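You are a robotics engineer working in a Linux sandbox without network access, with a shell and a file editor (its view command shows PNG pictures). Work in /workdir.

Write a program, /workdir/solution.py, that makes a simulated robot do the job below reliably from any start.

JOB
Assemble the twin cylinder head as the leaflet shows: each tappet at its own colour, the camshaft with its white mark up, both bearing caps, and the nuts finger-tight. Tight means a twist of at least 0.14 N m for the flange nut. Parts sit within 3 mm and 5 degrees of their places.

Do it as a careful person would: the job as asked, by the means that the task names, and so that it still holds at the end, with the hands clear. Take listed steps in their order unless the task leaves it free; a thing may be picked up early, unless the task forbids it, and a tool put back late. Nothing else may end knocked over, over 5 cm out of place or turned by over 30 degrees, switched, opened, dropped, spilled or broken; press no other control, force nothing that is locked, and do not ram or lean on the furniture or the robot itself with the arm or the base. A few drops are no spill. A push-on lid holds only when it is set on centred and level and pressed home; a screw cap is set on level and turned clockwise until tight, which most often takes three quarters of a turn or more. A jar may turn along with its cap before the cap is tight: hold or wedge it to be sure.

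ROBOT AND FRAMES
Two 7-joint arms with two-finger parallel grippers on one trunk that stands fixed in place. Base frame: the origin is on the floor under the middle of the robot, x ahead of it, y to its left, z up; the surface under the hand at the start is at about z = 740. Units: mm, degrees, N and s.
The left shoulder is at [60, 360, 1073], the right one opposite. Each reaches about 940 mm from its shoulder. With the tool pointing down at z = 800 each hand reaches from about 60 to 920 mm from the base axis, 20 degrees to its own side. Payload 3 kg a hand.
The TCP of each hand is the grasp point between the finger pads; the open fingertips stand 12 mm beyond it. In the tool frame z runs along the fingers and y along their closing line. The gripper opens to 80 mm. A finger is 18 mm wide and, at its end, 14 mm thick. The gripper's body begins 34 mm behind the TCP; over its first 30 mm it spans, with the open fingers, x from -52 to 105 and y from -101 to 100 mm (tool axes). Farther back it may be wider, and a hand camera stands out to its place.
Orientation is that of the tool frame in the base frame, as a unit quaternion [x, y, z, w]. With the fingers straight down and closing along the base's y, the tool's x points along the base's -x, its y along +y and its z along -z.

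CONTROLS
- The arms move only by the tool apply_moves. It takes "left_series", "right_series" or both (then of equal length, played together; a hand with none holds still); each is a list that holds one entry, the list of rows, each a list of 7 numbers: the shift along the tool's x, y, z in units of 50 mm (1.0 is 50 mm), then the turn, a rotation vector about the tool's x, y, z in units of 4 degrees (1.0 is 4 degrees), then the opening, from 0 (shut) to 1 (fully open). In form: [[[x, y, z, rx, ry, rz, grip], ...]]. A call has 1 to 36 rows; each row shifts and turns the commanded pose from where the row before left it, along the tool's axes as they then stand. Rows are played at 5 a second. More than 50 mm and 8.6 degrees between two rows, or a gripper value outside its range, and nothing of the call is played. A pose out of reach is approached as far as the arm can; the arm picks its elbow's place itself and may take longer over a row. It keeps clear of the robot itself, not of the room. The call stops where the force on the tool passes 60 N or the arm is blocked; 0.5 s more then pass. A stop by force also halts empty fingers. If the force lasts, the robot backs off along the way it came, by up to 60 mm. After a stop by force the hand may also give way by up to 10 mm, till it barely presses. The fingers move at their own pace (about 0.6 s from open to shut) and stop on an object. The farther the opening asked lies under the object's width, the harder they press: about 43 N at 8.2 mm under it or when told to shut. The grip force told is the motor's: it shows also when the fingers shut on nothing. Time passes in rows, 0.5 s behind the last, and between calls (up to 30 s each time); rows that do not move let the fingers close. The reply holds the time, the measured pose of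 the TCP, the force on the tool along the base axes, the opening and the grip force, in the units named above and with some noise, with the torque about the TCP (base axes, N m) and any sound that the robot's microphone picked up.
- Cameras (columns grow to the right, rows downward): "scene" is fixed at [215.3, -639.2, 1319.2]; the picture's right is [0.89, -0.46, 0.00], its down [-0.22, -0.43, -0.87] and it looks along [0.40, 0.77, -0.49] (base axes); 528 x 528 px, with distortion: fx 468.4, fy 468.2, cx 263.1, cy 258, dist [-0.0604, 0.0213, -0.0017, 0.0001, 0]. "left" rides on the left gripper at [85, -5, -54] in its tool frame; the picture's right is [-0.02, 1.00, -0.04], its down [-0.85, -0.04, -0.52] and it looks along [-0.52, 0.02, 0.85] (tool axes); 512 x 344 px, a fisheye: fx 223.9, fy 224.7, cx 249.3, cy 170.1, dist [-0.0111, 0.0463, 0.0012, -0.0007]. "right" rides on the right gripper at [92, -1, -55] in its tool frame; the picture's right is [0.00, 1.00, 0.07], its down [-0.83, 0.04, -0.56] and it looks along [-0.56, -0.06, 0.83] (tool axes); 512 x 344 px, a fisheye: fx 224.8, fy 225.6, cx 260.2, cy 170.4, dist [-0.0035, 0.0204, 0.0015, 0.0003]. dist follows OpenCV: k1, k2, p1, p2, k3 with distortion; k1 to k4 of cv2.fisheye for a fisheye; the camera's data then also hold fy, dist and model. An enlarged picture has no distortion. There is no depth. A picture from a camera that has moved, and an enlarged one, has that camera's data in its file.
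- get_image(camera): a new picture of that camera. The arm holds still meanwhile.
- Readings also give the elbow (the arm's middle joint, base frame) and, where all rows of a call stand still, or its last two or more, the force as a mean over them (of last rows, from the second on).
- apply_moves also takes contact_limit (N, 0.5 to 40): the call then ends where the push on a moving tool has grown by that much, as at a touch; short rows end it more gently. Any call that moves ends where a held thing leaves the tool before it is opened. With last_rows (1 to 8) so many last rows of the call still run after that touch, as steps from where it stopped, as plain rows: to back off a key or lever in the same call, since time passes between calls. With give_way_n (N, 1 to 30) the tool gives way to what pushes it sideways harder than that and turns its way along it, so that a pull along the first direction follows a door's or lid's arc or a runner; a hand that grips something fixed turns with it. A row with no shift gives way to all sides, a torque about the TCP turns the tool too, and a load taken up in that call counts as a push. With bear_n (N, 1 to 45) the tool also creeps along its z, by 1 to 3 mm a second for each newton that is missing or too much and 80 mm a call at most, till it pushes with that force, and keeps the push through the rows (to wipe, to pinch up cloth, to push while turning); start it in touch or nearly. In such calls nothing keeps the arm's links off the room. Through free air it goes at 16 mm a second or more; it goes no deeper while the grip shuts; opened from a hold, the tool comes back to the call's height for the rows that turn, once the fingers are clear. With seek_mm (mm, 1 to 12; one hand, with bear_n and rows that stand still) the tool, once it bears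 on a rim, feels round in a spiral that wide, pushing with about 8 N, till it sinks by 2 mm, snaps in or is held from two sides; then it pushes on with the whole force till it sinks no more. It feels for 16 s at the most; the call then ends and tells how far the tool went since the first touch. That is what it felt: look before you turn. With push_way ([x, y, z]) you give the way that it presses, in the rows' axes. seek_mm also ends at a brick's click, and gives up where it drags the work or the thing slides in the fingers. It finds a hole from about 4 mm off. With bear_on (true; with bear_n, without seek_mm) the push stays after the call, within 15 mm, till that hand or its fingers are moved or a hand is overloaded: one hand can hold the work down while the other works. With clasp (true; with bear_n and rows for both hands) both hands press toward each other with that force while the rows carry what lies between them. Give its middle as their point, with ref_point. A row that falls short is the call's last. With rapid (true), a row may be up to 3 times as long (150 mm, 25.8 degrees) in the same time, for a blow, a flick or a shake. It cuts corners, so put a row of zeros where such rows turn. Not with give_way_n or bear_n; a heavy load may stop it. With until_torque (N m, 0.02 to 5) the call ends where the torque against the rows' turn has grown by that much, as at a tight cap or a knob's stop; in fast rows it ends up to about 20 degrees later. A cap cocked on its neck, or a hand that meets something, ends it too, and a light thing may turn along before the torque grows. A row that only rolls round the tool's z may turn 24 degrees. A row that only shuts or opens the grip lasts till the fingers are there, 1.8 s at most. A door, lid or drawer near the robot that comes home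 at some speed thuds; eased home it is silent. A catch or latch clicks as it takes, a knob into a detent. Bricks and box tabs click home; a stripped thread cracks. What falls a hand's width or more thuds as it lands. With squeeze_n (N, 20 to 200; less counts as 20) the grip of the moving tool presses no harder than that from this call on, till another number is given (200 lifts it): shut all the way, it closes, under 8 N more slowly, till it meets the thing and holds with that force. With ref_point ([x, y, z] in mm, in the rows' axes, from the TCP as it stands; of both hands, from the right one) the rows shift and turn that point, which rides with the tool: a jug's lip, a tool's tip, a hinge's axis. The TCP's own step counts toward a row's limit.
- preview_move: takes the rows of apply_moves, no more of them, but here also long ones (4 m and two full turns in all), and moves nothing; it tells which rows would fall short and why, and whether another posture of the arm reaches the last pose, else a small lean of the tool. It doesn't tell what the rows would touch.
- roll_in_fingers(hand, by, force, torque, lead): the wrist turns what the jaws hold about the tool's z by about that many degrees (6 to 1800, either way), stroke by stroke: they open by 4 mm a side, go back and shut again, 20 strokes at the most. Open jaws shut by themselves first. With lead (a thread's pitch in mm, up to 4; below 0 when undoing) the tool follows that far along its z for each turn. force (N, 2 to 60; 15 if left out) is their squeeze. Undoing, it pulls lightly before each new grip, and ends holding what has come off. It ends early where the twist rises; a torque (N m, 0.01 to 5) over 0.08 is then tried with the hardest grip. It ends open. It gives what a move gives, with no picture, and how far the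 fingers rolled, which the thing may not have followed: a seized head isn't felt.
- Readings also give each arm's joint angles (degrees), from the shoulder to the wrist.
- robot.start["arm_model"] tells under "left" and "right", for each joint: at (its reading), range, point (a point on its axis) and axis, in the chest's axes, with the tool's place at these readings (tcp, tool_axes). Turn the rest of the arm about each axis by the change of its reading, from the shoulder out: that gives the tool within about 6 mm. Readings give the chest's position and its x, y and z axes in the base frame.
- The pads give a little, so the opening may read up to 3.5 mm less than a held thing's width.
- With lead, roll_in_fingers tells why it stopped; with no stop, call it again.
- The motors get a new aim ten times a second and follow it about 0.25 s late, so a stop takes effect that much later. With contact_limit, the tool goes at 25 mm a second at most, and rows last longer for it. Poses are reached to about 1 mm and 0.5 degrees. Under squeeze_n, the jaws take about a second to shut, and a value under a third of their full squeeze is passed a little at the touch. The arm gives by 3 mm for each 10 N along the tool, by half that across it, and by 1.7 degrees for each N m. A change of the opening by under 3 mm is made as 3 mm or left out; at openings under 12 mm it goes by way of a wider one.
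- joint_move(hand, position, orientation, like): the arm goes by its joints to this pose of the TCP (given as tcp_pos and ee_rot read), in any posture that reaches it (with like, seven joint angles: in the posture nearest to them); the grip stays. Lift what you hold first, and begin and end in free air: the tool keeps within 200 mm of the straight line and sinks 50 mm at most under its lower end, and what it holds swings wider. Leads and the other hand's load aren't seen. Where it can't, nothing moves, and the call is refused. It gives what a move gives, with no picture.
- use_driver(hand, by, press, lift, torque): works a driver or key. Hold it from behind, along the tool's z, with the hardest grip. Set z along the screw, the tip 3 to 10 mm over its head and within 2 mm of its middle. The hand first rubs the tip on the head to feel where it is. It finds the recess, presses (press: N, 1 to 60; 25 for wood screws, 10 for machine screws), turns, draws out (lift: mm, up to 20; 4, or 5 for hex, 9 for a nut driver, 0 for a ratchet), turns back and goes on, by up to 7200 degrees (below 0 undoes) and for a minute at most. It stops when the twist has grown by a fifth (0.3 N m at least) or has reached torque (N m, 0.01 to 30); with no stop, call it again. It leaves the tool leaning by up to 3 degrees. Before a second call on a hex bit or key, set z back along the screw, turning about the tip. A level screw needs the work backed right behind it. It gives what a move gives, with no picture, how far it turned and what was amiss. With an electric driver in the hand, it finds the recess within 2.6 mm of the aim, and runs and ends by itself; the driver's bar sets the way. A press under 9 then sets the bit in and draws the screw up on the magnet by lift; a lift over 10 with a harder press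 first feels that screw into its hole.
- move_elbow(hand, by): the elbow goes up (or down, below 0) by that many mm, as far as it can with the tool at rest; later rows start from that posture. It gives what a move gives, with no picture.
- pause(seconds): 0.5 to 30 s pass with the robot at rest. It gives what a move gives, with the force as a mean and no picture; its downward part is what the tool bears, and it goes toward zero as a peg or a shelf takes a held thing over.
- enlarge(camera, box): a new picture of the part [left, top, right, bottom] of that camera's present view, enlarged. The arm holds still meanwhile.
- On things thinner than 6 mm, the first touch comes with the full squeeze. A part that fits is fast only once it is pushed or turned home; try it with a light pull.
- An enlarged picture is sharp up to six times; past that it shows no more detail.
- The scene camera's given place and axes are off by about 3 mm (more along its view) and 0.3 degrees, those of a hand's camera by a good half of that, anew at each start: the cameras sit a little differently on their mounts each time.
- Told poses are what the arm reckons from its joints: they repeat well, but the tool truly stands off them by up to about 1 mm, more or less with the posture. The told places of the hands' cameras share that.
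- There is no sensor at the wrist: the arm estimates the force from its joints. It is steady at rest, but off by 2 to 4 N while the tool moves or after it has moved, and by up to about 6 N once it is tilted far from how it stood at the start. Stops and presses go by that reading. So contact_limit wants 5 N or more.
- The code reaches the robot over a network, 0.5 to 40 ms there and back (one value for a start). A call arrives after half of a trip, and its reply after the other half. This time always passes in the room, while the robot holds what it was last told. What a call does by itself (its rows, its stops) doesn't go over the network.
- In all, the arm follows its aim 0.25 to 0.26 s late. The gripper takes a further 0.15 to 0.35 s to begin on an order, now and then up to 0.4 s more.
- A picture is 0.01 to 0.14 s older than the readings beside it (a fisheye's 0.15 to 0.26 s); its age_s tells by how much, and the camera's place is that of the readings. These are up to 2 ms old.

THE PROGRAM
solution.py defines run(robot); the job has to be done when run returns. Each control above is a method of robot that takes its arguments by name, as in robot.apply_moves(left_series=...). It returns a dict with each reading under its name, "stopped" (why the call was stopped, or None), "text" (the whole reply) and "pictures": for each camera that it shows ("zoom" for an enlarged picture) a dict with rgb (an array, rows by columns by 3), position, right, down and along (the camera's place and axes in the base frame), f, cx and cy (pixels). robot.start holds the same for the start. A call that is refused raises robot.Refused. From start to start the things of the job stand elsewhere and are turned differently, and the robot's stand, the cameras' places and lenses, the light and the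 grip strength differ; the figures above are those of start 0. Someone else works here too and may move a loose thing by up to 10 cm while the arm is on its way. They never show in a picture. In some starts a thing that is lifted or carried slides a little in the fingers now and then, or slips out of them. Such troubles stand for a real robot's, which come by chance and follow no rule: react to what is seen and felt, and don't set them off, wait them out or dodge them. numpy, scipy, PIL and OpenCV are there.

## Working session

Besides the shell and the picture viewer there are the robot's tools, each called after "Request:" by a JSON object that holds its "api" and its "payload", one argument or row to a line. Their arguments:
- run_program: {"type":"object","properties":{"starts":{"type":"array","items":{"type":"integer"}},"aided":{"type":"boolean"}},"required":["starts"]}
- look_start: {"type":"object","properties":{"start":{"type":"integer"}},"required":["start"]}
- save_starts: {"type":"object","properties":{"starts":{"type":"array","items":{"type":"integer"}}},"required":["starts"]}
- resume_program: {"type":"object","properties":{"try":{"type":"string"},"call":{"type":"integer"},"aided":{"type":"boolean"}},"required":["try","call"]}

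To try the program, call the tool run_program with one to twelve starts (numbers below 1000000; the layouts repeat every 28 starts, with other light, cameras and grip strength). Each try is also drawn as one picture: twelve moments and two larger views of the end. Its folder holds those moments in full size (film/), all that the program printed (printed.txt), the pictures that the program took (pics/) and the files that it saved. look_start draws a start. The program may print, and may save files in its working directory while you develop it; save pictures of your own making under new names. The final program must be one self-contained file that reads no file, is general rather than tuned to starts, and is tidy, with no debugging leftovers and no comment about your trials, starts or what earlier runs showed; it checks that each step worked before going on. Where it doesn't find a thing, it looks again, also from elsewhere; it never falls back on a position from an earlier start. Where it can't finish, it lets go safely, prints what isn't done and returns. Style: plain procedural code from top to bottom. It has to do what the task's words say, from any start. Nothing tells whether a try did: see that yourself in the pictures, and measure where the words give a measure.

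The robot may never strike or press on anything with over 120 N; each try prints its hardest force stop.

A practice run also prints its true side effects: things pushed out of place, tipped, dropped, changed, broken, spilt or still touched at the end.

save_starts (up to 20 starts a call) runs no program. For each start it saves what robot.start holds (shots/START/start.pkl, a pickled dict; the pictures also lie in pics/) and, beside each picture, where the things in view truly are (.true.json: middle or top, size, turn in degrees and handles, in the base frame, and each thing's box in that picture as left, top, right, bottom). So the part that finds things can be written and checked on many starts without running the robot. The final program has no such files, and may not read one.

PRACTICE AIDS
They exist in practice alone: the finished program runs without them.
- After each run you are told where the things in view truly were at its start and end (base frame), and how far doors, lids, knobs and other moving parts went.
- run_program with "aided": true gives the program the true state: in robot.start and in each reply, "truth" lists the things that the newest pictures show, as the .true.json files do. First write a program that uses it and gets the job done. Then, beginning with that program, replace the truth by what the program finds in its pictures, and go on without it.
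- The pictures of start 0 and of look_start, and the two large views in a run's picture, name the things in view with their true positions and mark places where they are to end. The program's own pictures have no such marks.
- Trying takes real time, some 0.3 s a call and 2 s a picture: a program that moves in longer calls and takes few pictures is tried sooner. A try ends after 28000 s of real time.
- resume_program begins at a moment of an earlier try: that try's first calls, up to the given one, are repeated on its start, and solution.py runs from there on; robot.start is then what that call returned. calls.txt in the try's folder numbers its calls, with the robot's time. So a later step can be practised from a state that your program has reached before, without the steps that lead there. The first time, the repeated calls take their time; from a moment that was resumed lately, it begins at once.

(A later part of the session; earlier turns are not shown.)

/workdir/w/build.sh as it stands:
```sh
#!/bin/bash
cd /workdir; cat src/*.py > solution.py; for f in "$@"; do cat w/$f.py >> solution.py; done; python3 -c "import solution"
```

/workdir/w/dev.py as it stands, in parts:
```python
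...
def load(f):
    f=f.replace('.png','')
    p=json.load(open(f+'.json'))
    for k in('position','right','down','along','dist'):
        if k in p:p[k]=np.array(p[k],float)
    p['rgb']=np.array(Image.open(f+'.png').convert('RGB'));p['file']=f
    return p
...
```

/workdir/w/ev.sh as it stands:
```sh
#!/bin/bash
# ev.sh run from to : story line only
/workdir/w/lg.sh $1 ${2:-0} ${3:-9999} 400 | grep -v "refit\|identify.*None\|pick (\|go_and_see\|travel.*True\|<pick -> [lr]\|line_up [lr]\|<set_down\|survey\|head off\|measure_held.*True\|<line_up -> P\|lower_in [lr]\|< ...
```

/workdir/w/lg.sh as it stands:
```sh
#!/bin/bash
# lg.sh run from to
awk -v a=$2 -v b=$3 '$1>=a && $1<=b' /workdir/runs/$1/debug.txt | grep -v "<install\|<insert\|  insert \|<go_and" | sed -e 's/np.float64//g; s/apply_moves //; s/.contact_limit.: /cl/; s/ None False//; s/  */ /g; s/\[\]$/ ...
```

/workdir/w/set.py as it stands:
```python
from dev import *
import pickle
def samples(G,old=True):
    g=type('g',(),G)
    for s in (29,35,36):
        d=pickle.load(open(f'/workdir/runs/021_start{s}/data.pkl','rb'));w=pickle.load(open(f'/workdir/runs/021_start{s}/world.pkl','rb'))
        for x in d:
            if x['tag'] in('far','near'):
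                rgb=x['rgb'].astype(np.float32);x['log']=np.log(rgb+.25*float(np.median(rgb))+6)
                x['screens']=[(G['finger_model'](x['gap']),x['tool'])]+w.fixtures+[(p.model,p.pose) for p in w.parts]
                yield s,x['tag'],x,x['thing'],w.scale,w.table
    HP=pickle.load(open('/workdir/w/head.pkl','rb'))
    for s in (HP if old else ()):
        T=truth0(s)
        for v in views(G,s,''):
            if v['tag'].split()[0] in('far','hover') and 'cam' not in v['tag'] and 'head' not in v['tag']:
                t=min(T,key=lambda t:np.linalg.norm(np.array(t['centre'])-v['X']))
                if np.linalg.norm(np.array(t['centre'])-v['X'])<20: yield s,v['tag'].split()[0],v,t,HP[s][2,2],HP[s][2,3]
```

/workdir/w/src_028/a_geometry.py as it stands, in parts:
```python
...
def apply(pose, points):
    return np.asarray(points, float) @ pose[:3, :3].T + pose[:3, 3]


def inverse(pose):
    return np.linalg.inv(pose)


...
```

Request:
{"api": "run_program", "payload": {
  "starts": [96,97,112,113,116,118,119,120],
  "aided": true
}}

```text
start 96: the program ran to its end; ended at 1563 s after 713 calls; force stops 0; side effects: ch cap1 is still touched; picture: runs/029_start96/film.png
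truly, at the start (base frame, mm): red tappet middle [474.0, 358.0, 759.0], turned 154.0 degrees; yellow tappet middle [400.0, 287.0, 759.0], turned 122.0 degrees; green tappet middle [443.0, 271.0, 759.0], turned -99.0 degrees; blue tappet middle [614.0, 357.0, 759.0], turned 177.0 degrees; camshaft middle [440.0, 58.0, 779.0], turned -90.0 degrees; bearing cap middle [693.0, -176.0, 755.0], turned -121.0 degrees; bearing cap middle [696.0, -244.0, 755.0], turned 70.0 degrees; flange nut middle [422.0, -154.0, 753.0], turned -61.0 degrees; flange nut middle [499.0, -136.0, 753.0], turned 98.0 degrees; flange nut middle [588.0, -245.0, 753.0], turned -53.0 degrees; flange nut middle [460.0, -213.0, 753.0], turned -67.0 degrees; leaflet middle [928.0, 51.0, 885.0], turned -88.0 degrees
truly, at the end (base frame, mm): red tappet middle [620.0, 102.0, 836.0], turned 68.0 degrees; yellow tappet middle [620.0, 63.0, 836.0], turned 121.0 degrees; green tappet middle [620.0, 24.0, 836.0], turned -146.0 degrees; blue tappet middle [619.0, -16.0, 836.0], turned -149.0 degrees; camshaft middle [620.0, 57.0, 862.0], turned -90.0 degrees; bearing cap middle [620.0, 136.0, 871.0], turned -91.0 degrees; bearing cap middle [658.0, 63.0, 833.0], turned -138.0 degrees; flange nut middle [422.0, -154.0, 753.0], turned -61.0 degrees; flange nut middle [499.0, -136.0, 753.0], turned 98.0 degrees; flange nut middle [588.0, -245.0, 753.0], turned -53.0 degrees; flange nut middle [460.0, -213.0, 753.0], turned -67.0 degrees; leaflet middle [928.0, 51.0, 885.0], turned -88.0 degrees
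    goal = plan_seating(world, arm, part, arm.held, seat)[1] @ inverse(arm.held)
           ~~~~~~~~~~~~~~~~~~~~~~~~~~~~~~~~~~~~~~~~~~~~~~~~~~^~~~~~~~~~~~~~~~~~~
ValueError: matmul: Input operand 0 does not have enough dimensions (has 0, gufunc core with signature (n?,k),(k,m?)->(n?,m?) requires 1)

TRUE tap4 1.7/0 cam1 1.2/1 cap2 91.2/90 nut4 249.7/0
real 1569 cpu 446 line_up@111 pick@130 pick@139 line_up@148 line_up@165 line_up@182 line_up@199 line_up@234 line_up@262 line_up@331 line_up@398 line_up@418 look_again@551 pick@551 pick@580 pick@617 pick@655

start 97: the program ran to its end; ended at 1084 s after 572 calls; force stops 0; side effects: none; picture: runs/029_start97/film.png
truly, at the start (base frame, mm): red tappet middle [667.0, 327.0, 759.0], turned -40.0 degrees; yellow tappet middle [573.0, 332.0, 759.0], turned -65.0 degrees; green tappet middle [540.0, 519.0, 759.0], turned -96.0 degrees; blue tappet middle [484.0, 287.0, 759.0], turned 35.0 degrees; camshaft middle [514.0, 92.0, 778.0], turned -89.0 degrees; bearing cap middle [877.0, -140.0, 755.0], turned 91.0 degrees; bearing cap middle [767.0, -288.0, 755.0], turned 178.0 degrees; flange nut middle [473.0, -80.0, 754.0], turned 179.0 degrees; flange nut middle [461.0, -117.0, 754.0], turned -114.0 degrees; flange nut middle [593.0, -116.0, 754.0], turned 10.0 degrees; flange nut middle [633.0, -364.0, 754.0], turned -118.0 degrees
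truly, at the end (base frame, mm): red tappet middle [693.0, 137.0, 832.0], turned -130.0 degrees; yellow tappet middle [694.0, 99.0, 832.0], turned -67.0 degrees; green tappet middle [694.0, 62.0, 832.0], turned -93.0 degrees; blue tappet middle [694.0, 25.0, 832.0], turned 61.0 degrees; camshaft middle [693.0, 93.0, 857.0], turned -89.0 degrees; bearing cap middle [694.0, -7.0, 865.0], turned 90.0 degrees; bearing cap middle [693.0, 169.0, 865.0], turned -90.0 degrees; flange nut middle [719.0, 169.0, 888.0], turned -180.0 degrees; flange nut middle [671.0, 46.0, 826.0], turned -97.0 degrees; flange nut middle [667.0, 169.0, 888.0], turned 16.0 degrees; flange nut middle [721.0, -7.0, 888.0], turned -120.0 degrees
Stopped: a nut is nowhere to be seen
Not fitted: nut
TRUE tap4 0.8/0 cam1 0.9/1 cap2 0.8/0 nut4 76.7/0
real 1119 cpu 240 line_up@145 line_up@165 pick@393 pick@422 pick@452

start 112: the program ran to its end; ended at 577 s after 361 calls; force stops 0; side effects: none; picture: runs/029_start112/film.png
truly, at the start (base frame, mm): red tappet middle [542.0, 429.0, 754.0], turned 46.0 degrees; yellow tappet middle [489.0, 508.0, 754.0], turned -53.0 degrees; green tappet middle [624.0, 403.0, 754.0], turned 122.0 degrees; blue tappet middle [566.0, 330.0, 754.0], turned -146.0 degrees; camshaft middle [493.0, 134.0, 775.0], turned -95.0 degrees; bearing cap middle [655.0, -123.0, 750.0], turned -148.0 degrees; bearing cap middle [662.0, -261.0, 750.0], turned 98.0 degrees; flange nut middle [445.0, -126.0, 748.0], turned -157.0 degrees; flange nut middle [449.0, -187.0, 748.0], turned 12.0 degrees; flange nut middle [512.0, -41.0, 748.0], turned 15.0 degrees; flange nut middle [547.0, -198.0, 748.0], turned 101.0 degrees
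truly, at the end (base frame, mm): red tappet middle [676.0, 166.0, 835.0], turned -49.0 degrees; yellow tappet middle [672.0, 125.0, 835.0], turned -12.0 degrees; green tappet middle [669.0, 83.0, 835.0], turned 120.0 degrees; blue tappet middle [665.0, 42.0, 835.0], turned -166.0 degrees; camshaft middle [672.0, 119.0, 864.0], turned -95.0 degrees; bearing cap middle [679.0, 203.0, 874.0], turned -95.0 degrees; bearing cap middle [662.0, 5.0, 874.0], turned 86.0 degrees; flange nut middle [691.0, 2.0, 897.0], turned -155.0 degrees; flange nut middle [709.0, 200.0, 897.0], turned 10.0 degrees; flange nut middle [650.0, 205.0, 897.0], turned 10.0 degrees; flange nut middle [633.0, 8.0, 897.0], turned 100.0 degrees
The cylinder head is assembled.
TRUE tap4 2.0/0 cam1 0.4/1 cap2 0.9/0 nut4 6.2/0
real 645 cpu 85

start 113: the program ran to its end; ended at 681 s after 339 calls; force stops 0; side effects: none; picture: runs/029_start113/film.png
truly, at the start (base frame, mm): red tappet middle [436.0, 366.0, 745.0], turned 84.0 degrees; yellow tappet middle [673.0, 397.0, 745.0], turned -89.0 degrees; green tappet middle [400.0, 323.0, 745.0], turned -118.0 degrees; blue tappet middle [545.0, 350.0, 745.0], turned 39.0 degrees; camshaft middle [512.0, 112.0, 765.0], turned -79.0 degrees; bearing cap middle [792.0, -85.0, 741.0], turned 174.0 degrees; bearing cap middle [783.0, -209.0, 741.0], turned 175.0 degrees; flange nut middle [612.0, -113.0, 739.0], turned 25.0 degrees; flange nut middle [640.0, -161.0, 739.0], turned -3.0 degrees; flange nut middle [625.0, -81.0, 739.0], turned 162.0 degrees; flange nut middle [687.0, -242.0, 739.0], turned -168.0 degrees
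truly, at the end (base frame, mm): red tappet middle [669.0, 71.0, 825.0], turned 94.0 degrees; yellow tappet middle [673.0, 397.0, 745.0], turned -89.0 degrees; green tappet middle [400.0, 323.0, 745.0], turned -118.0 degrees; blue tappet middle [545.0, 350.0, 745.0], turned 39.0 degrees; camshaft middle [512.0, 112.0, 765.0], turned -79.0 degrees; bearing cap middle [792.0, -85.0, 741.0], turned 174.0 degrees; bearing cap middle [783.0, -209.0, 741.0], turned 175.0 degrees; flange nut middle [612.0, -113.0, 739.0], turned 25.0 degrees; flange nut middle [640.0, -161.0, 739.0], turned -3.0 degrees; flange nut middle [625.0, -81.0, 739.0], turned 162.0 degrees; flange nut middle [687.0, -242.0, 739.0], turned -168.0 degrees
Stopped: a tappet is nowhere to be seen
Not fitted: red tappet, yellow tappet, green tappet, blue tappet, camshaft, cap, cap, nut, nut, nut, nut
TRUE tap4 370.2/90 cam1 199.7/0 cap2 286.6/0 nut4 309.9/0
real 838 cpu 263 pick@91 pick@126 pick@157 pick@189

start 116: the program ran to its end; ended at 1251 s after 681 calls; force stops 0; side effects: none; picture: runs/029_start116/film.png
truly, at the start (base frame, mm): red tappet middle [446.0, 315.0, 748.0], turned -48.0 degrees; yellow tappet middle [399.0, 47.0, 748.0], turned 115.0 degrees; green tappet middle [511.0, 170.0, 748.0], turned -72.0 degrees; blue tappet middle [440.0, 173.0, 748.0], turned 15.0 degrees; camshaft middle [338.0, -19.0, 769.0], turned -95.0 degrees; bearing cap middle [648.0, -156.0, 744.0], turned -168.0 degrees; bearing cap middle [578.0, -307.0, 744.0], turned 167.0 degrees; flange nut middle [413.0, -253.0, 742.0], turned 57.0 degrees; flange nut middle [430.0, -299.0, 742.0], turned 140.0 degrees; flange nut middle [331.0, -304.0, 742.0], turned 34.0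 degrees; flange nut middle [482.0, -327.0, 742.0], turned 178.0 degrees; leaflet middle [808.0, -228.0, 869.0], turned -102.0 degrees
truly, at the end (base frame, mm): red tappet middle [522.0, 12.0, 828.0], turned -143.0 degrees; yellow tappet middle [518.0, -28.0, 828.0], turned -76.0 degrees; green tappet middle [515.0, -69.0, 828.0], turned -74.0 degrees; blue tappet middle [511.0, -110.0, 828.0], turned 94.0 degrees; camshaft middle [518.0, -35.0, 856.0], turned -95.0 degrees; bearing cap middle [509.0, -145.0, 865.0], turned -96.0 degrees; bearing cap middle [524.0, 48.0, 865.0], turned -95.0 degrees; flange nut middle [496.0, 51.0, 890.0], turned 55.0 degrees; flange nut middle [537.0, -147.0, 890.0], turned 145.0 degrees; flange nut middle [507.0, -178.0, 751.0], turned 39.0 degrees; flange nut middle [553.0, 46.0, 890.0], turned 175.0 degrees
Stopped: a nut is nowhere to be seen
Not fitted: nut
TRUE tap4 1.9/0 cam1 1.5/1 cap2 1.4/0 nut4 137.6/0
real 1321 cpu 299 line_up@124 travel@143 line_up@143 line_up@156 look_again@234 pick@234 travel@257 look_again@260 pick@260 line_up@293 pick@519 pick@540 pick@564

start 118: the program ran to its end; ended at 777 s after 476 calls; force stops 0; side effects: none; picture: runs/029_start118/film.png
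truly, at the start (base frame, mm): red tappet middle [780.0, -272.0, 752.0], turned 90.0 degrees; yellow tappet middle [569.0, -9.0, 752.0], turned 68.0 degrees; green tappet middle [791.0, -195.0, 752.0], turned 70.0 degrees; blue tappet middle [644.0, -62.0, 752.0], turned -143.0 degrees; camshaft middle [469.0, -277.0, 772.0], turned -121.0 degrees; bearing cap middle [398.0, -475.0, 748.0], turned -78.0 degrees; bearing cap middle [469.0, -644.0, 748.0], turned -102.0 degrees; flange nut middle [297.0, -478.0, 746.0], turned -70.0 degrees; flange nut middle [291.0, -588.0, 746.0], turned -98.0 degrees; flange nut middle [544.0, -590.0, 746.0], turned 43.0 degrees; flange nut middle [469.0, -605.0, 746.0], turned -55.0 degrees
truly, at the end (base frame, mm): red tappet middle [647.0, -331.0, 830.0], turned 87.0 degrees; yellow tappet middle [627.0, -365.0, 830.0], turned 66.0 degrees; green tappet middle [606.0, -399.0, 830.0], turned 70.0 degrees; blue tappet middle [585.0, -434.0, 830.0], turned 132.0 degrees; camshaft middle [624.0, -370.0, 857.0], turned -121.0 degrees; bearing cap middle [665.0, -301.0, 867.0], turned -121.0 degrees; bearing cap middle [567.0, -463.0, 867.0], turned -121.0 degrees; flange nut middle [543.0, -449.0, 890.0], turned 134.0 degrees; flange nut middle [591.0, -478.0, 890.0], turned -92.0 degrees; flange nut middle [641.0, -286.0, 890.0], turned 44.0 degrees; flange nut middle [689.0, -315.0, 890.0], turned -46.0 degrees
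The cylinder head is assembled.
TRUE tap4 2.2/0 cam1 1.3/0 cap2 1.8/0 nut4 6.9/0
real 875 cpu 147 line_up@178 line_up@195 measure_held@319 pick@321 look_again@324 pick@324 travel@399 line_up@399 pick@412 line_up@424

start 119: the program ran to its end; ended at 323 s after 198 calls; force stops 0; side effects: ch red on the floor; picture: runs/029_start119/film.png
truly, at the start (base frame, mm): red tappet middle [747.0, 303.0, 744.0], turned -12.0 degrees; yellow tappet middle [664.0, 363.0, 744.0], turned -150.0 degrees; green tappet middle [587.0, 248.0, 744.0], turned 165.0 degrees; blue tappet middle [520.0, 221.0, 744.0], turned -64.0 degrees; camshaft middle [544.0, 23.0, 766.0], turned -95.0 degrees; bearing cap middle [782.0, -264.0, 740.0], turned 121.0 degrees; bearing cap middle [528.0, -358.0, 740.0], turned 116.0 degrees; flange nut middle [498.0, -235.0, 738.0], turned 77.0 degrees; flange nut middle [609.0, -405.0, 738.0], turned 87.0 degrees; flange nut middle [671.0, -278.0, 738.0], turned 99.0 degrees; flange nut middle [622.0, -340.0, 738.0], turned 107.0 degrees
truly, at the end (base frame, mm): yellow tappet middle [664.0, 363.0, 744.0], turned -150.0 degrees; green tappet middle [587.0, 248.0, 744.0], turned 165.0 degrees; blue tappet middle [520.0, 221.0, 744.0], turned -64.0 degrees; camshaft middle [544.0, 23.0, 766.0], turned -95.0 degrees; bearing cap middle [782.0, -264.0, 740.0], turned 121.0 degrees; bearing cap middle [528.0, -358.0, 740.0], turned 116.0 degrees; flange nut middle [498.0, -235.0, 738.0], turned 77.0 degrees; flange nut middle [609.0, -405.0, 738.0], turned 87.0 degrees; flange nut middle [671.0, -278.0, 738.0], turned 99.0 degrees; flange nut middle [622.0, -340.0, 738.0], turned 107.0 degrees
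Stopped: a tappet is nowhere to be seen
Not fitted: red tappet, yellow tappet, green tappet, blue tappet, camshaft, cap, cap, nut, nut, nut, nut
TRUE tap4 1384.1/90 cam1 200.6/0 cap2 333.9/0 nut4 340.1/0
real 437 cpu 119

start 120: the program ran to its end; ended at 1184 s after 618 calls; force stops 0; side effects: none; picture: runs/029_start120/film.png
truly, at the start (base frame, mm): red tappet middle [474.0, 258.0, 754.0], turned 104.0 degrees; yellow tappet middle [588.0, 324.0, 754.0], turned -106.0 degrees; green tappet middle [499.0, 339.0, 754.0], turned 94.0 degrees; blue tappet middle [343.0, 280.0, 754.0], turned 1.0 degrees; camshaft middle [406.0, 125.0, 773.0], turned -87.0 degrees; bearing cap middle [587.0, -67.0, 750.0], turned -21.0 degrees; bearing cap middle [588.0, -208.0, 750.0], turned -109.0 degrees; flange nut middle [364.0, -3.0, 748.0], turned 176.0 degrees; flange nut middle [566.0, -317.0, 748.0], turned 138.0 degrees; flange nut middle [466.0, -26.0, 748.0], turned -102.0 degrees; flange nut middle [420.0, -94.0, 748.0], turned -108.0 degrees; leaflet middle [833.0, 115.0, 874.0], turned -100.0 degrees
truly, at the end (base frame, mm): red tappet middle [584.0, 179.0, 830.0], turned 18.0 degrees; yellow tappet middle [586.0, 139.0, 830.0], turned -87.0 degrees; green tappet middle [588.0, 100.0, 830.0], turned 52.0 degrees; blue tappet middle [590.0, 62.0, 830.0], turned 132.0 degrees; camshaft middle [586.0, 134.0, 857.0], turned -87.0 degrees; bearing cap middle [582.0, 213.0, 866.0], turned -88.0 degrees; bearing cap middle [709.0, 160.0, 751.0], turned -145.0 degrees; flange nut middle [364.0, -3.0, 748.0], turned 176.0 degrees; flange nut middle [566.0, -317.0, 748.0], turned 138.0 degrees; flange nut middle [466.0, -26.0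, 748.0], turned -102.0 degrees; flange nut middle [418.0, -90.0, 748.0], turned -106.0 degrees
Stopped: a cap is nowhere to be seen
Not fitted: cap, nut, nut, nut, nut
TRUE tap4 1.6/0 cam1 1.2/0 cap2 179.7/90 nut4 367.8/0
real 1312 cpu 355 look_again@81 pick@81 line_up@129 line_up@227 travel@229 line_up@255 line_up@272 travel@294 line_up@294 pick@327 line_up@419 travel@441 line_up@441 pick@467 pick@471 pick@475 pick@479
```

```bash
cd /workdir && w/ev.sh 029_start113 40 130 170 | head -20; echo; w/ev.sh 029_start97 350 400 170 | head; echo; w/ev.sh 029_start116 490 525 170; echo; w/ev.sh 029_start120 415 480 170; echo; w/ev.sh 029_start96 520 720 170
```

```text
 43 60 id 30 -> (tappet,P([672 396 748 ] y-0 t0.2)) [1.5s]
 44 60 id 30 -> (tappet,P([402 324 747] y-0 t0.3)) [1.4s]
 45 60 id 30 -> (tappet,P([438 366 748 ] y-0 t0.2)) [1.4s]
 51 76 id 30 -> (cap,P([790 -85 743] y-5 t0.5)) [1.7s]
 52 76 id 30 -> (cap,P([ 782 -209 742] y174 t0.4)) [1.6s]
 53 76 id 30 -> (nut,P([ 686 -241 741] y43 t0.2)) [1.5s]
 54 76 id 30 -> (nut,P([ 639 -161 741] y-0 t0.3)) [1.5s]
 56 88 plan left P([438 366 761 ] y-0 t179.9) w39 c-0 
 58 93 id 10 -> (tappet,P([435 366 746] y0 t0.1)) 
 59 93 plan left P([435 366 758] y-5 t179.9) w39 c-0 
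 62 100 shut 28.6
 66 110 * pause {'seconds': 2} [330.0, -521.0, 1123] F [1.5, -1.9, -0] gap 80 
 66 110 forget {tappet P([435 366 745] y-5 t0.2) False red} -> None 
 66 110 FORCED DROP tappet
 67 111 install seat[680 192 824]
 78 121 search_head 
 91 155 <search_head -> None [4.8s]
 91 155 forget {tappet P([669 71 824] y4 t93.1) False None} doubtful=True -> None 
 91 155 plan None [8.2s]
 91 155 <pick -> None [8.2s]

 350 631 * {'bear_n': 8, 'seek_mm': 3, 'push_way': [0.0010322849106353354, 0.003865066758425326, 0]} [716.9, 169.9, 899] F [-0.6, 0.2, 0] gap 11 ['row 3 (left hand): it s
 353 635 err nut -> (6.89,0.44) 
 353 635 install seat[666 168 880]
 354 635 plan left P([ 592 -115 764 ] y-83 t179.9) w22 c-0 
 356 639 id 10 -> (nut,P([ 593 -116 754] y40 t0.1)) [1.5s]
 357 639 plan left P([ 593 -116 764] y-80 t179.8) w22 c-1 
 360 648 shut 11.2
 370 662 * {cl9} [666.8, 168.2, 898] F [-1.5, -1.7, 2] gap 11 ["row 8 (left hand): touch; the commanded pose now lies on the row's line, as far along as the tool got"]
 373 666 err nut -> (6.66,0.25) 
 373 666 install seat[720 -7 880]

 494 917 <search_head -> None [4.8s]
 495 917 plan right P([ 434 -297 752] y15 t138.0) w27 c52 [3.4s]
 497 928 id 10 -> (nut,P([ 428 -298 743] y48 t0.0)) 
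 498 928 plan right P([ 428 -298 752] y-11 t180.0) w23 c-0 
 500 933 id 10 -> (nut,P([ 429 -298 743] y49 t0.1)) 
 501 933 plan right P([ 429 -298 752] y-10 t180.0) w23 c-1 
 504 941 shut 12.5
 514 953 * {cl9} [536.3, -147.1, 905] F [0.5, -3.3, 1] gap 12 ["row 6 (right hand): touch; the commanded pose now lies on the row's line, as far along as the tool got"]
 515 955 * {cl12} [536.4, -147.0, 906] F [-0.4, -1.1, 0] gap 12 ["row 7 (right hand): touch; the commanded pose now lies on the row's line, as far along as the tool got"]
 516 957 * {'bear_n': 8, 'seek_mm': 3, 'push_way': [0.002086127253762479, 0.0019101165171075433, 0]} [535.9, -147.1, 900] F [-0.5, -1.6, -0] gap 12 ['row 3 (right hand): 
 519 961 err nut -> (7.48,0.11) 
 519 961 install seat[ 479 -142 882 ]
 519 961 forget {nut P([ 505 -178 749] y5 t0.6) False None} doubtful=True -> None 
 519 961 plan None [2.2s]
 519 961 <pick -> None [2.2s]

 416 770 preview: right hand would fall short: row 20, 21, 22, 23, 24, 25, 26, 27, 28, 29 (row 20: joint 1 at its end (1 is at the shoulder); short by 15 mm and 3 degrees
 418 770 preview: right hand would fall short: row 20, 21, 22, 23, 24, 25, 26, 27, 28, 29 (row 20: joint 1 at its end (1 is at the shoulder); short by 15 mm and 3 degrees
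 419 770 <line_up -> None [1.3s]
 419 770 set_down right seat
 422 780 * {cl8} [489.7, -199.9, 760] F [-0.9, 0.7, -0] gap 19 
 424 784 forget {cap P([ 489 -199 751 ] y149 t0.3) False None} -> None 
 428 788 id 30 -> (cap,P([ 490 -197 750] y149 t0.1)) [1.4s]
 430 794 plan left P([ 490 -197 759] y-120 t179.9) w29 c1 
 433 804 id 10 -> (cap,P([ 490 -197 750 ] y149 t0.4)) 
 434 804 plan left P([ 490 -198 759] y-120 t179.6) w29 c-1 
 438 813 shut 19.1
 441 817 * {} [531.4, -122.2, 830] F [-1.0, -0.2, 0] gap 0 ['row 14 (left hand): the held thing left the tool']
 441 817 travel left P([580 212 919] y-177 t180.0) -> False 
 441 817 <line_up -> None 
 441 817 set_down left seat
 441 817 forget {cap P([ 531 -121 821] y139 t0.6) False None} -> None 
 448 830 id 30 -> (cap,P([ 532 -143 750] y114 t0.2)) [1.6s]
 450 841 plan left P([ 532 -143 759] y24 t179.8) w29 c0 
 453 850 id 10 -> (cap,P([ 530 -143 749] y115 t0.1)) 
 454 850 plan left P([ 531 -143 758] y25 t179.8) w29 c-0 
 457 858 shut 19.1
 467 874 err cap -> (0.03,0.28) 
 467 874 forget {cap P([707 157 756] y-144 t90.4) False None} doubtful=True -> None 
 467 874 plan None [2.2s]
 467 874 <pick -> None [2.2s]
 471 882 id 30 -> (cap,P([709 160 752 ] y37 t89.9)) [1.3s]
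 471 882 forget {cap P([709 160 752 ] y37 t89.9) False None} doubtful=True -> None 
 471 882 plan None [1.8s]
 471 882 <pick -> None [1.8s]
 475 887 id 30 -> (cap,P([709 160 751] y37 t90.0)) [1.3s]
 475 887 forget {cap P([709 160 751] y37 t90.0) False None} doubtful=True -> None 
 475 887 plan None [1.7s]
 475 887 <pick -> None [1.7s]
 479 892 id 30 -> (cap,P([709 160 751] y37 t89.9)) [1.3s]
 479 892 forget {cap P([709 160 751] y37 t89.9) False None} doubtful=True -> None 
 479 892 plan None [1.7s]
 479 892 <pick -> None [1.7s]

 527 1024 <search_head -> None [41.8s]
 529 1040 plan right P([ 690 -174 766] y-30 t179.5) w29 c1 
 531 1047 id 10 -> (cap,P([ 691 -175 756] y59 t0.6)) 
 532 1047 plan right P([ 692 -175 765 ] y-30 t179.7) w29 c0 
 535 1054 shut 19.0
 547 1072 err cap -> (-0.59,0.91) 
 549 1080 plan left P([655 40 874] y-13 t136.6) w80 c16 
 551 1087 forget {cap P([648 38 867] y166 t65.2) False None} doubtful=True -> None 
 551 1087 look_again left {cap P([648 38 867] y166 t65.2) False None} -> False 
 551 1087 <pick -> None [1.2s]
 566 1104 search_head 
 580 1143 <search_head -> None [12.8s]
 580 1143 forget {cap P([653 49 809] y177 t88.1) False None} doubtful=True -> None 
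 580 1143 plan None [13.3s]
 580 1143 <pick -> None [13.3s]
 581 1143 preview: left hand would fall short: row 9, 10, 11, 12, 13, 14, 15, 16, 17, 18, 19 (row 9: the arm is stretched; short by 3 mm and 3 degrees; another posture of
 598 1196 search_head 
 613 1242 <search_head -> None [12.6s]
 615 1275 plan right P([655 32 857] y17 t148.9) w29 c85 [14.6s]
 617 1283 forget {cap P([655 47 826 ] y150 t103.7) False None} doubtful=True -> None 
 617 1283 plan None [13.0s]
 617 1283 <pick -> None [28.0s]
 630 1302 preview: right hand would fall short: row 4, 5, 6, 7, 8 (row 4: joint 1, 7 at its end (1 is at the shoulder); short by 3 mm and 3 degrees; another posture of th
 631 1302 preview: right hand would fall short: row 3, 4, 5, 6 (row 3: joint 1, 7 at its end (1 is at the shoulder); short by 4 mm and 2 degrees; another posture of the a
 637 1327 search_head 
 655 1384 <search_head -> None [23.1s]
 655 1384 forget {cap P([657 67 819] y-9 t91.4) False None} doubtful=True -> None 
 655 1384 plan None [3.9s]
 655 1384 <pick -> None [3.9s]
 671 1417 search_head 
 701 1524 <search_head -> None [55.2s]
 702 1524 plan left P([662 63 847] y171 t155.1) w78 c43 [4.8s]
 705 1550 id 10 -> (cap,P([658 62 832] y171 t89.9)) 
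 706 1550 plan left P([662 62 842] y179 t156.0) w80 c44 [5.2s]
 709 1563 shut 74.4
 710 1563 Traceback (most recent call last):
 710 1563 head P([619 43 749] y-90 t0.0) 0 ['P([826 47 749] y-87 t0.0)', 'P([439 43 748] y89 t0.0)']
 710 1563 {camshaft P([620 42 862] y-90 t0.2) True None} [ 0 0 116]
 710 1563 {nut P([ 422 -153 756] y29 t0.0) False None} [ 202 -200 7 ]
 710 1563 {nut P([ 499 -134 756] y12 t0.1) False None} [ 183 -122 7 ]
 710 1563 {nut P([454 -32 759] y-178 t87.3) False None} [ 79 -168 10]
 710 1563 {tappet P([619 102 835] y-90 t0.3) True red} [-60 0 88]
 710 1563 {nut P([ 459 -212 756] y17 t0.1) False None} [ 262 -162 7 ]
 710 1563 {cap P([619 135 871 ] y89 t0.9) True None} [-95 -0 124]
 710 1563 {tappet P([619 63 837] y-60 t0.6) True yellow} [-20 -0 90 ]
 710 1563 {tappet P([619 23 836] y-45 t0.6) True green} [19 -0 89]
 710 1563 {tappet P([618 -15 835] y-105 t0.2) True blue} [59 -0 88]
 710 1563 {cap P([657 62 832] y171 t89.8) False None} [-20 39 85]
```

```bash
cd /workdir && cat > w/t34.py <<'EOF'
from t27 import *
import re
tot=0
for f in sorted(glob.glob('runs/0*/debug.txt')):
    run=f.split('/')[1];txt=open(f).read().split('\n')
    try: w=pickle.load(open(f'runs/{run}/world.pkl','rb'))
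    except Exception: continue
    tot+=1;last=None;k=0;out=[]
    for l in txt:
        m=re.search(r'plan_grip \(\{(\w+).*-> \w+ P\(\[ *(\S+) +(\S+) +([^\] ]+)',l)
        if m: kind=m.group(1);last=np.array(list(map(float,m.groups()[1:])))
        if ' shut ' in l: t0=float(l.split()[1]);k+=1
        if 'left the tool' in l and last is not None:
            p=np.array(eval(re.search(r'\} (\[.*?\])',l).group(1)));loc=apply(inverse(w.head),p)/w.scale
            out.append('%s#%d dt%.0f d%.0f h%.0f%s'%(kind[:3],k,float(l.split()[1])-t0,np.linalg.norm((p-last)[:2]),p[2]-last[2],' HEAD' if (abs(loc[:2])<(160,95)).all() else ''))
    if out: print(run[1:3],run[9:],'; '.join(out))
print(tot)
EOF
python3 w/t34.py
```

```text
77
```

```bash
cd /workdir && grep -h "plan_grip" runs/029_start120/debug.txt | head -2; grep -h "left the tool" runs/029_start120/debug.txt | head -2 | cut -c1-200; sed -i "s/plan_grip \\\\(/plan_grip +\\\\(/" w/t34.py; python3 w/t34.py
```

```text
  62    85      plan_grip  ({tappet P([472.9 258.5 755.5] y-0.4 t0.3) False red}) seat -> left P([473.  258.5 768.5] y-0.4 t179.7) w39.3 c1.1 
  65    90      plan_grip  ({tappet P([473.1 259.  754.5] y0.1 t0.0) False red}) seat -> left P([473.1 259.  767.4] y0.1 t180.0) w39.3 c-0.3 
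 229   436          * apply_moves {} [493.3, -137.4, 817.2] F [-0.4, 1.3, -0.5] gap 0.0 ['stopped in row 24 (left hand): the held thing left the tool; the commanded pose is now the measured one']
 294   557            * apply_moves {} [499.7, -178.7, 817.0] F [-0.3, -0.7, 0.3] gap 0.0 ['stopped in row 11 (right hand): the held thing left the tool; the commanded pose is now the measured one']
19 11 tap#1 dt5 d91 h189
19 5 tap#1 dt2 d0 h110; tap#2 dt2 d1 h88; tap#5 dt4 d117 h200
21 37 cap#3 dt1 d0 h54; cap#6 dt1 d1 h65
25 31 cam#7 dt3 d1 h78; cam#8 dt3 d0 h35
25 33 tap#4 dt2 d1 h114
25 38 tap#3 dt2 d1 h120; cam#12 dt3 d1 h47; cap#27 dt3 d0 h134
26 57 nut#11 dt3 d1 h130
26 63 tap#4 dt4 d246 h151 HEAD
26 65 tap#2 dt2 d1 h131
27 84 cap#2 dt2 d0 h84
27 85 tap#4 dt4 d94 h143
27 87 cap#3 dt1 d0 h60
27 89 nut#7 dt6 d215 h178 HEAD
27 91 nut#5 dt3 d22 h59
28 112 tap#2 dt2 d2 h51
28 113 tap#2 dt3 d62 h113; cap#10 dt6 d145 h57
28 114 tap#2 dt5 d214 h117; cap#10 dt2 d1 h57
28 116 tap#7 dt2 d0 h74
28 97 tap#1 dt2 d4 h69; cap#18 dt3 d37 h59; nut#26 dt5 d176 h59
29 112 cap#7 dt1 d0 h53
29 116 tap#4 dt5 d229 h178 HEAD
29 118 tap#3 dt2 d0 h60; nut#18 dt4 d98 h120
29 120 tap#7 dt7 d268 h-28; tap#10 dt3 d65 h50; cap#15 dt4 d86 h72
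77
```

```bash
cd /workdir && w/build.sh debug && du -sh runs && df -h . | tail -1
```

```text
5.4G	runs
/dev/vda        252G  6.9G   75G   9% /
```

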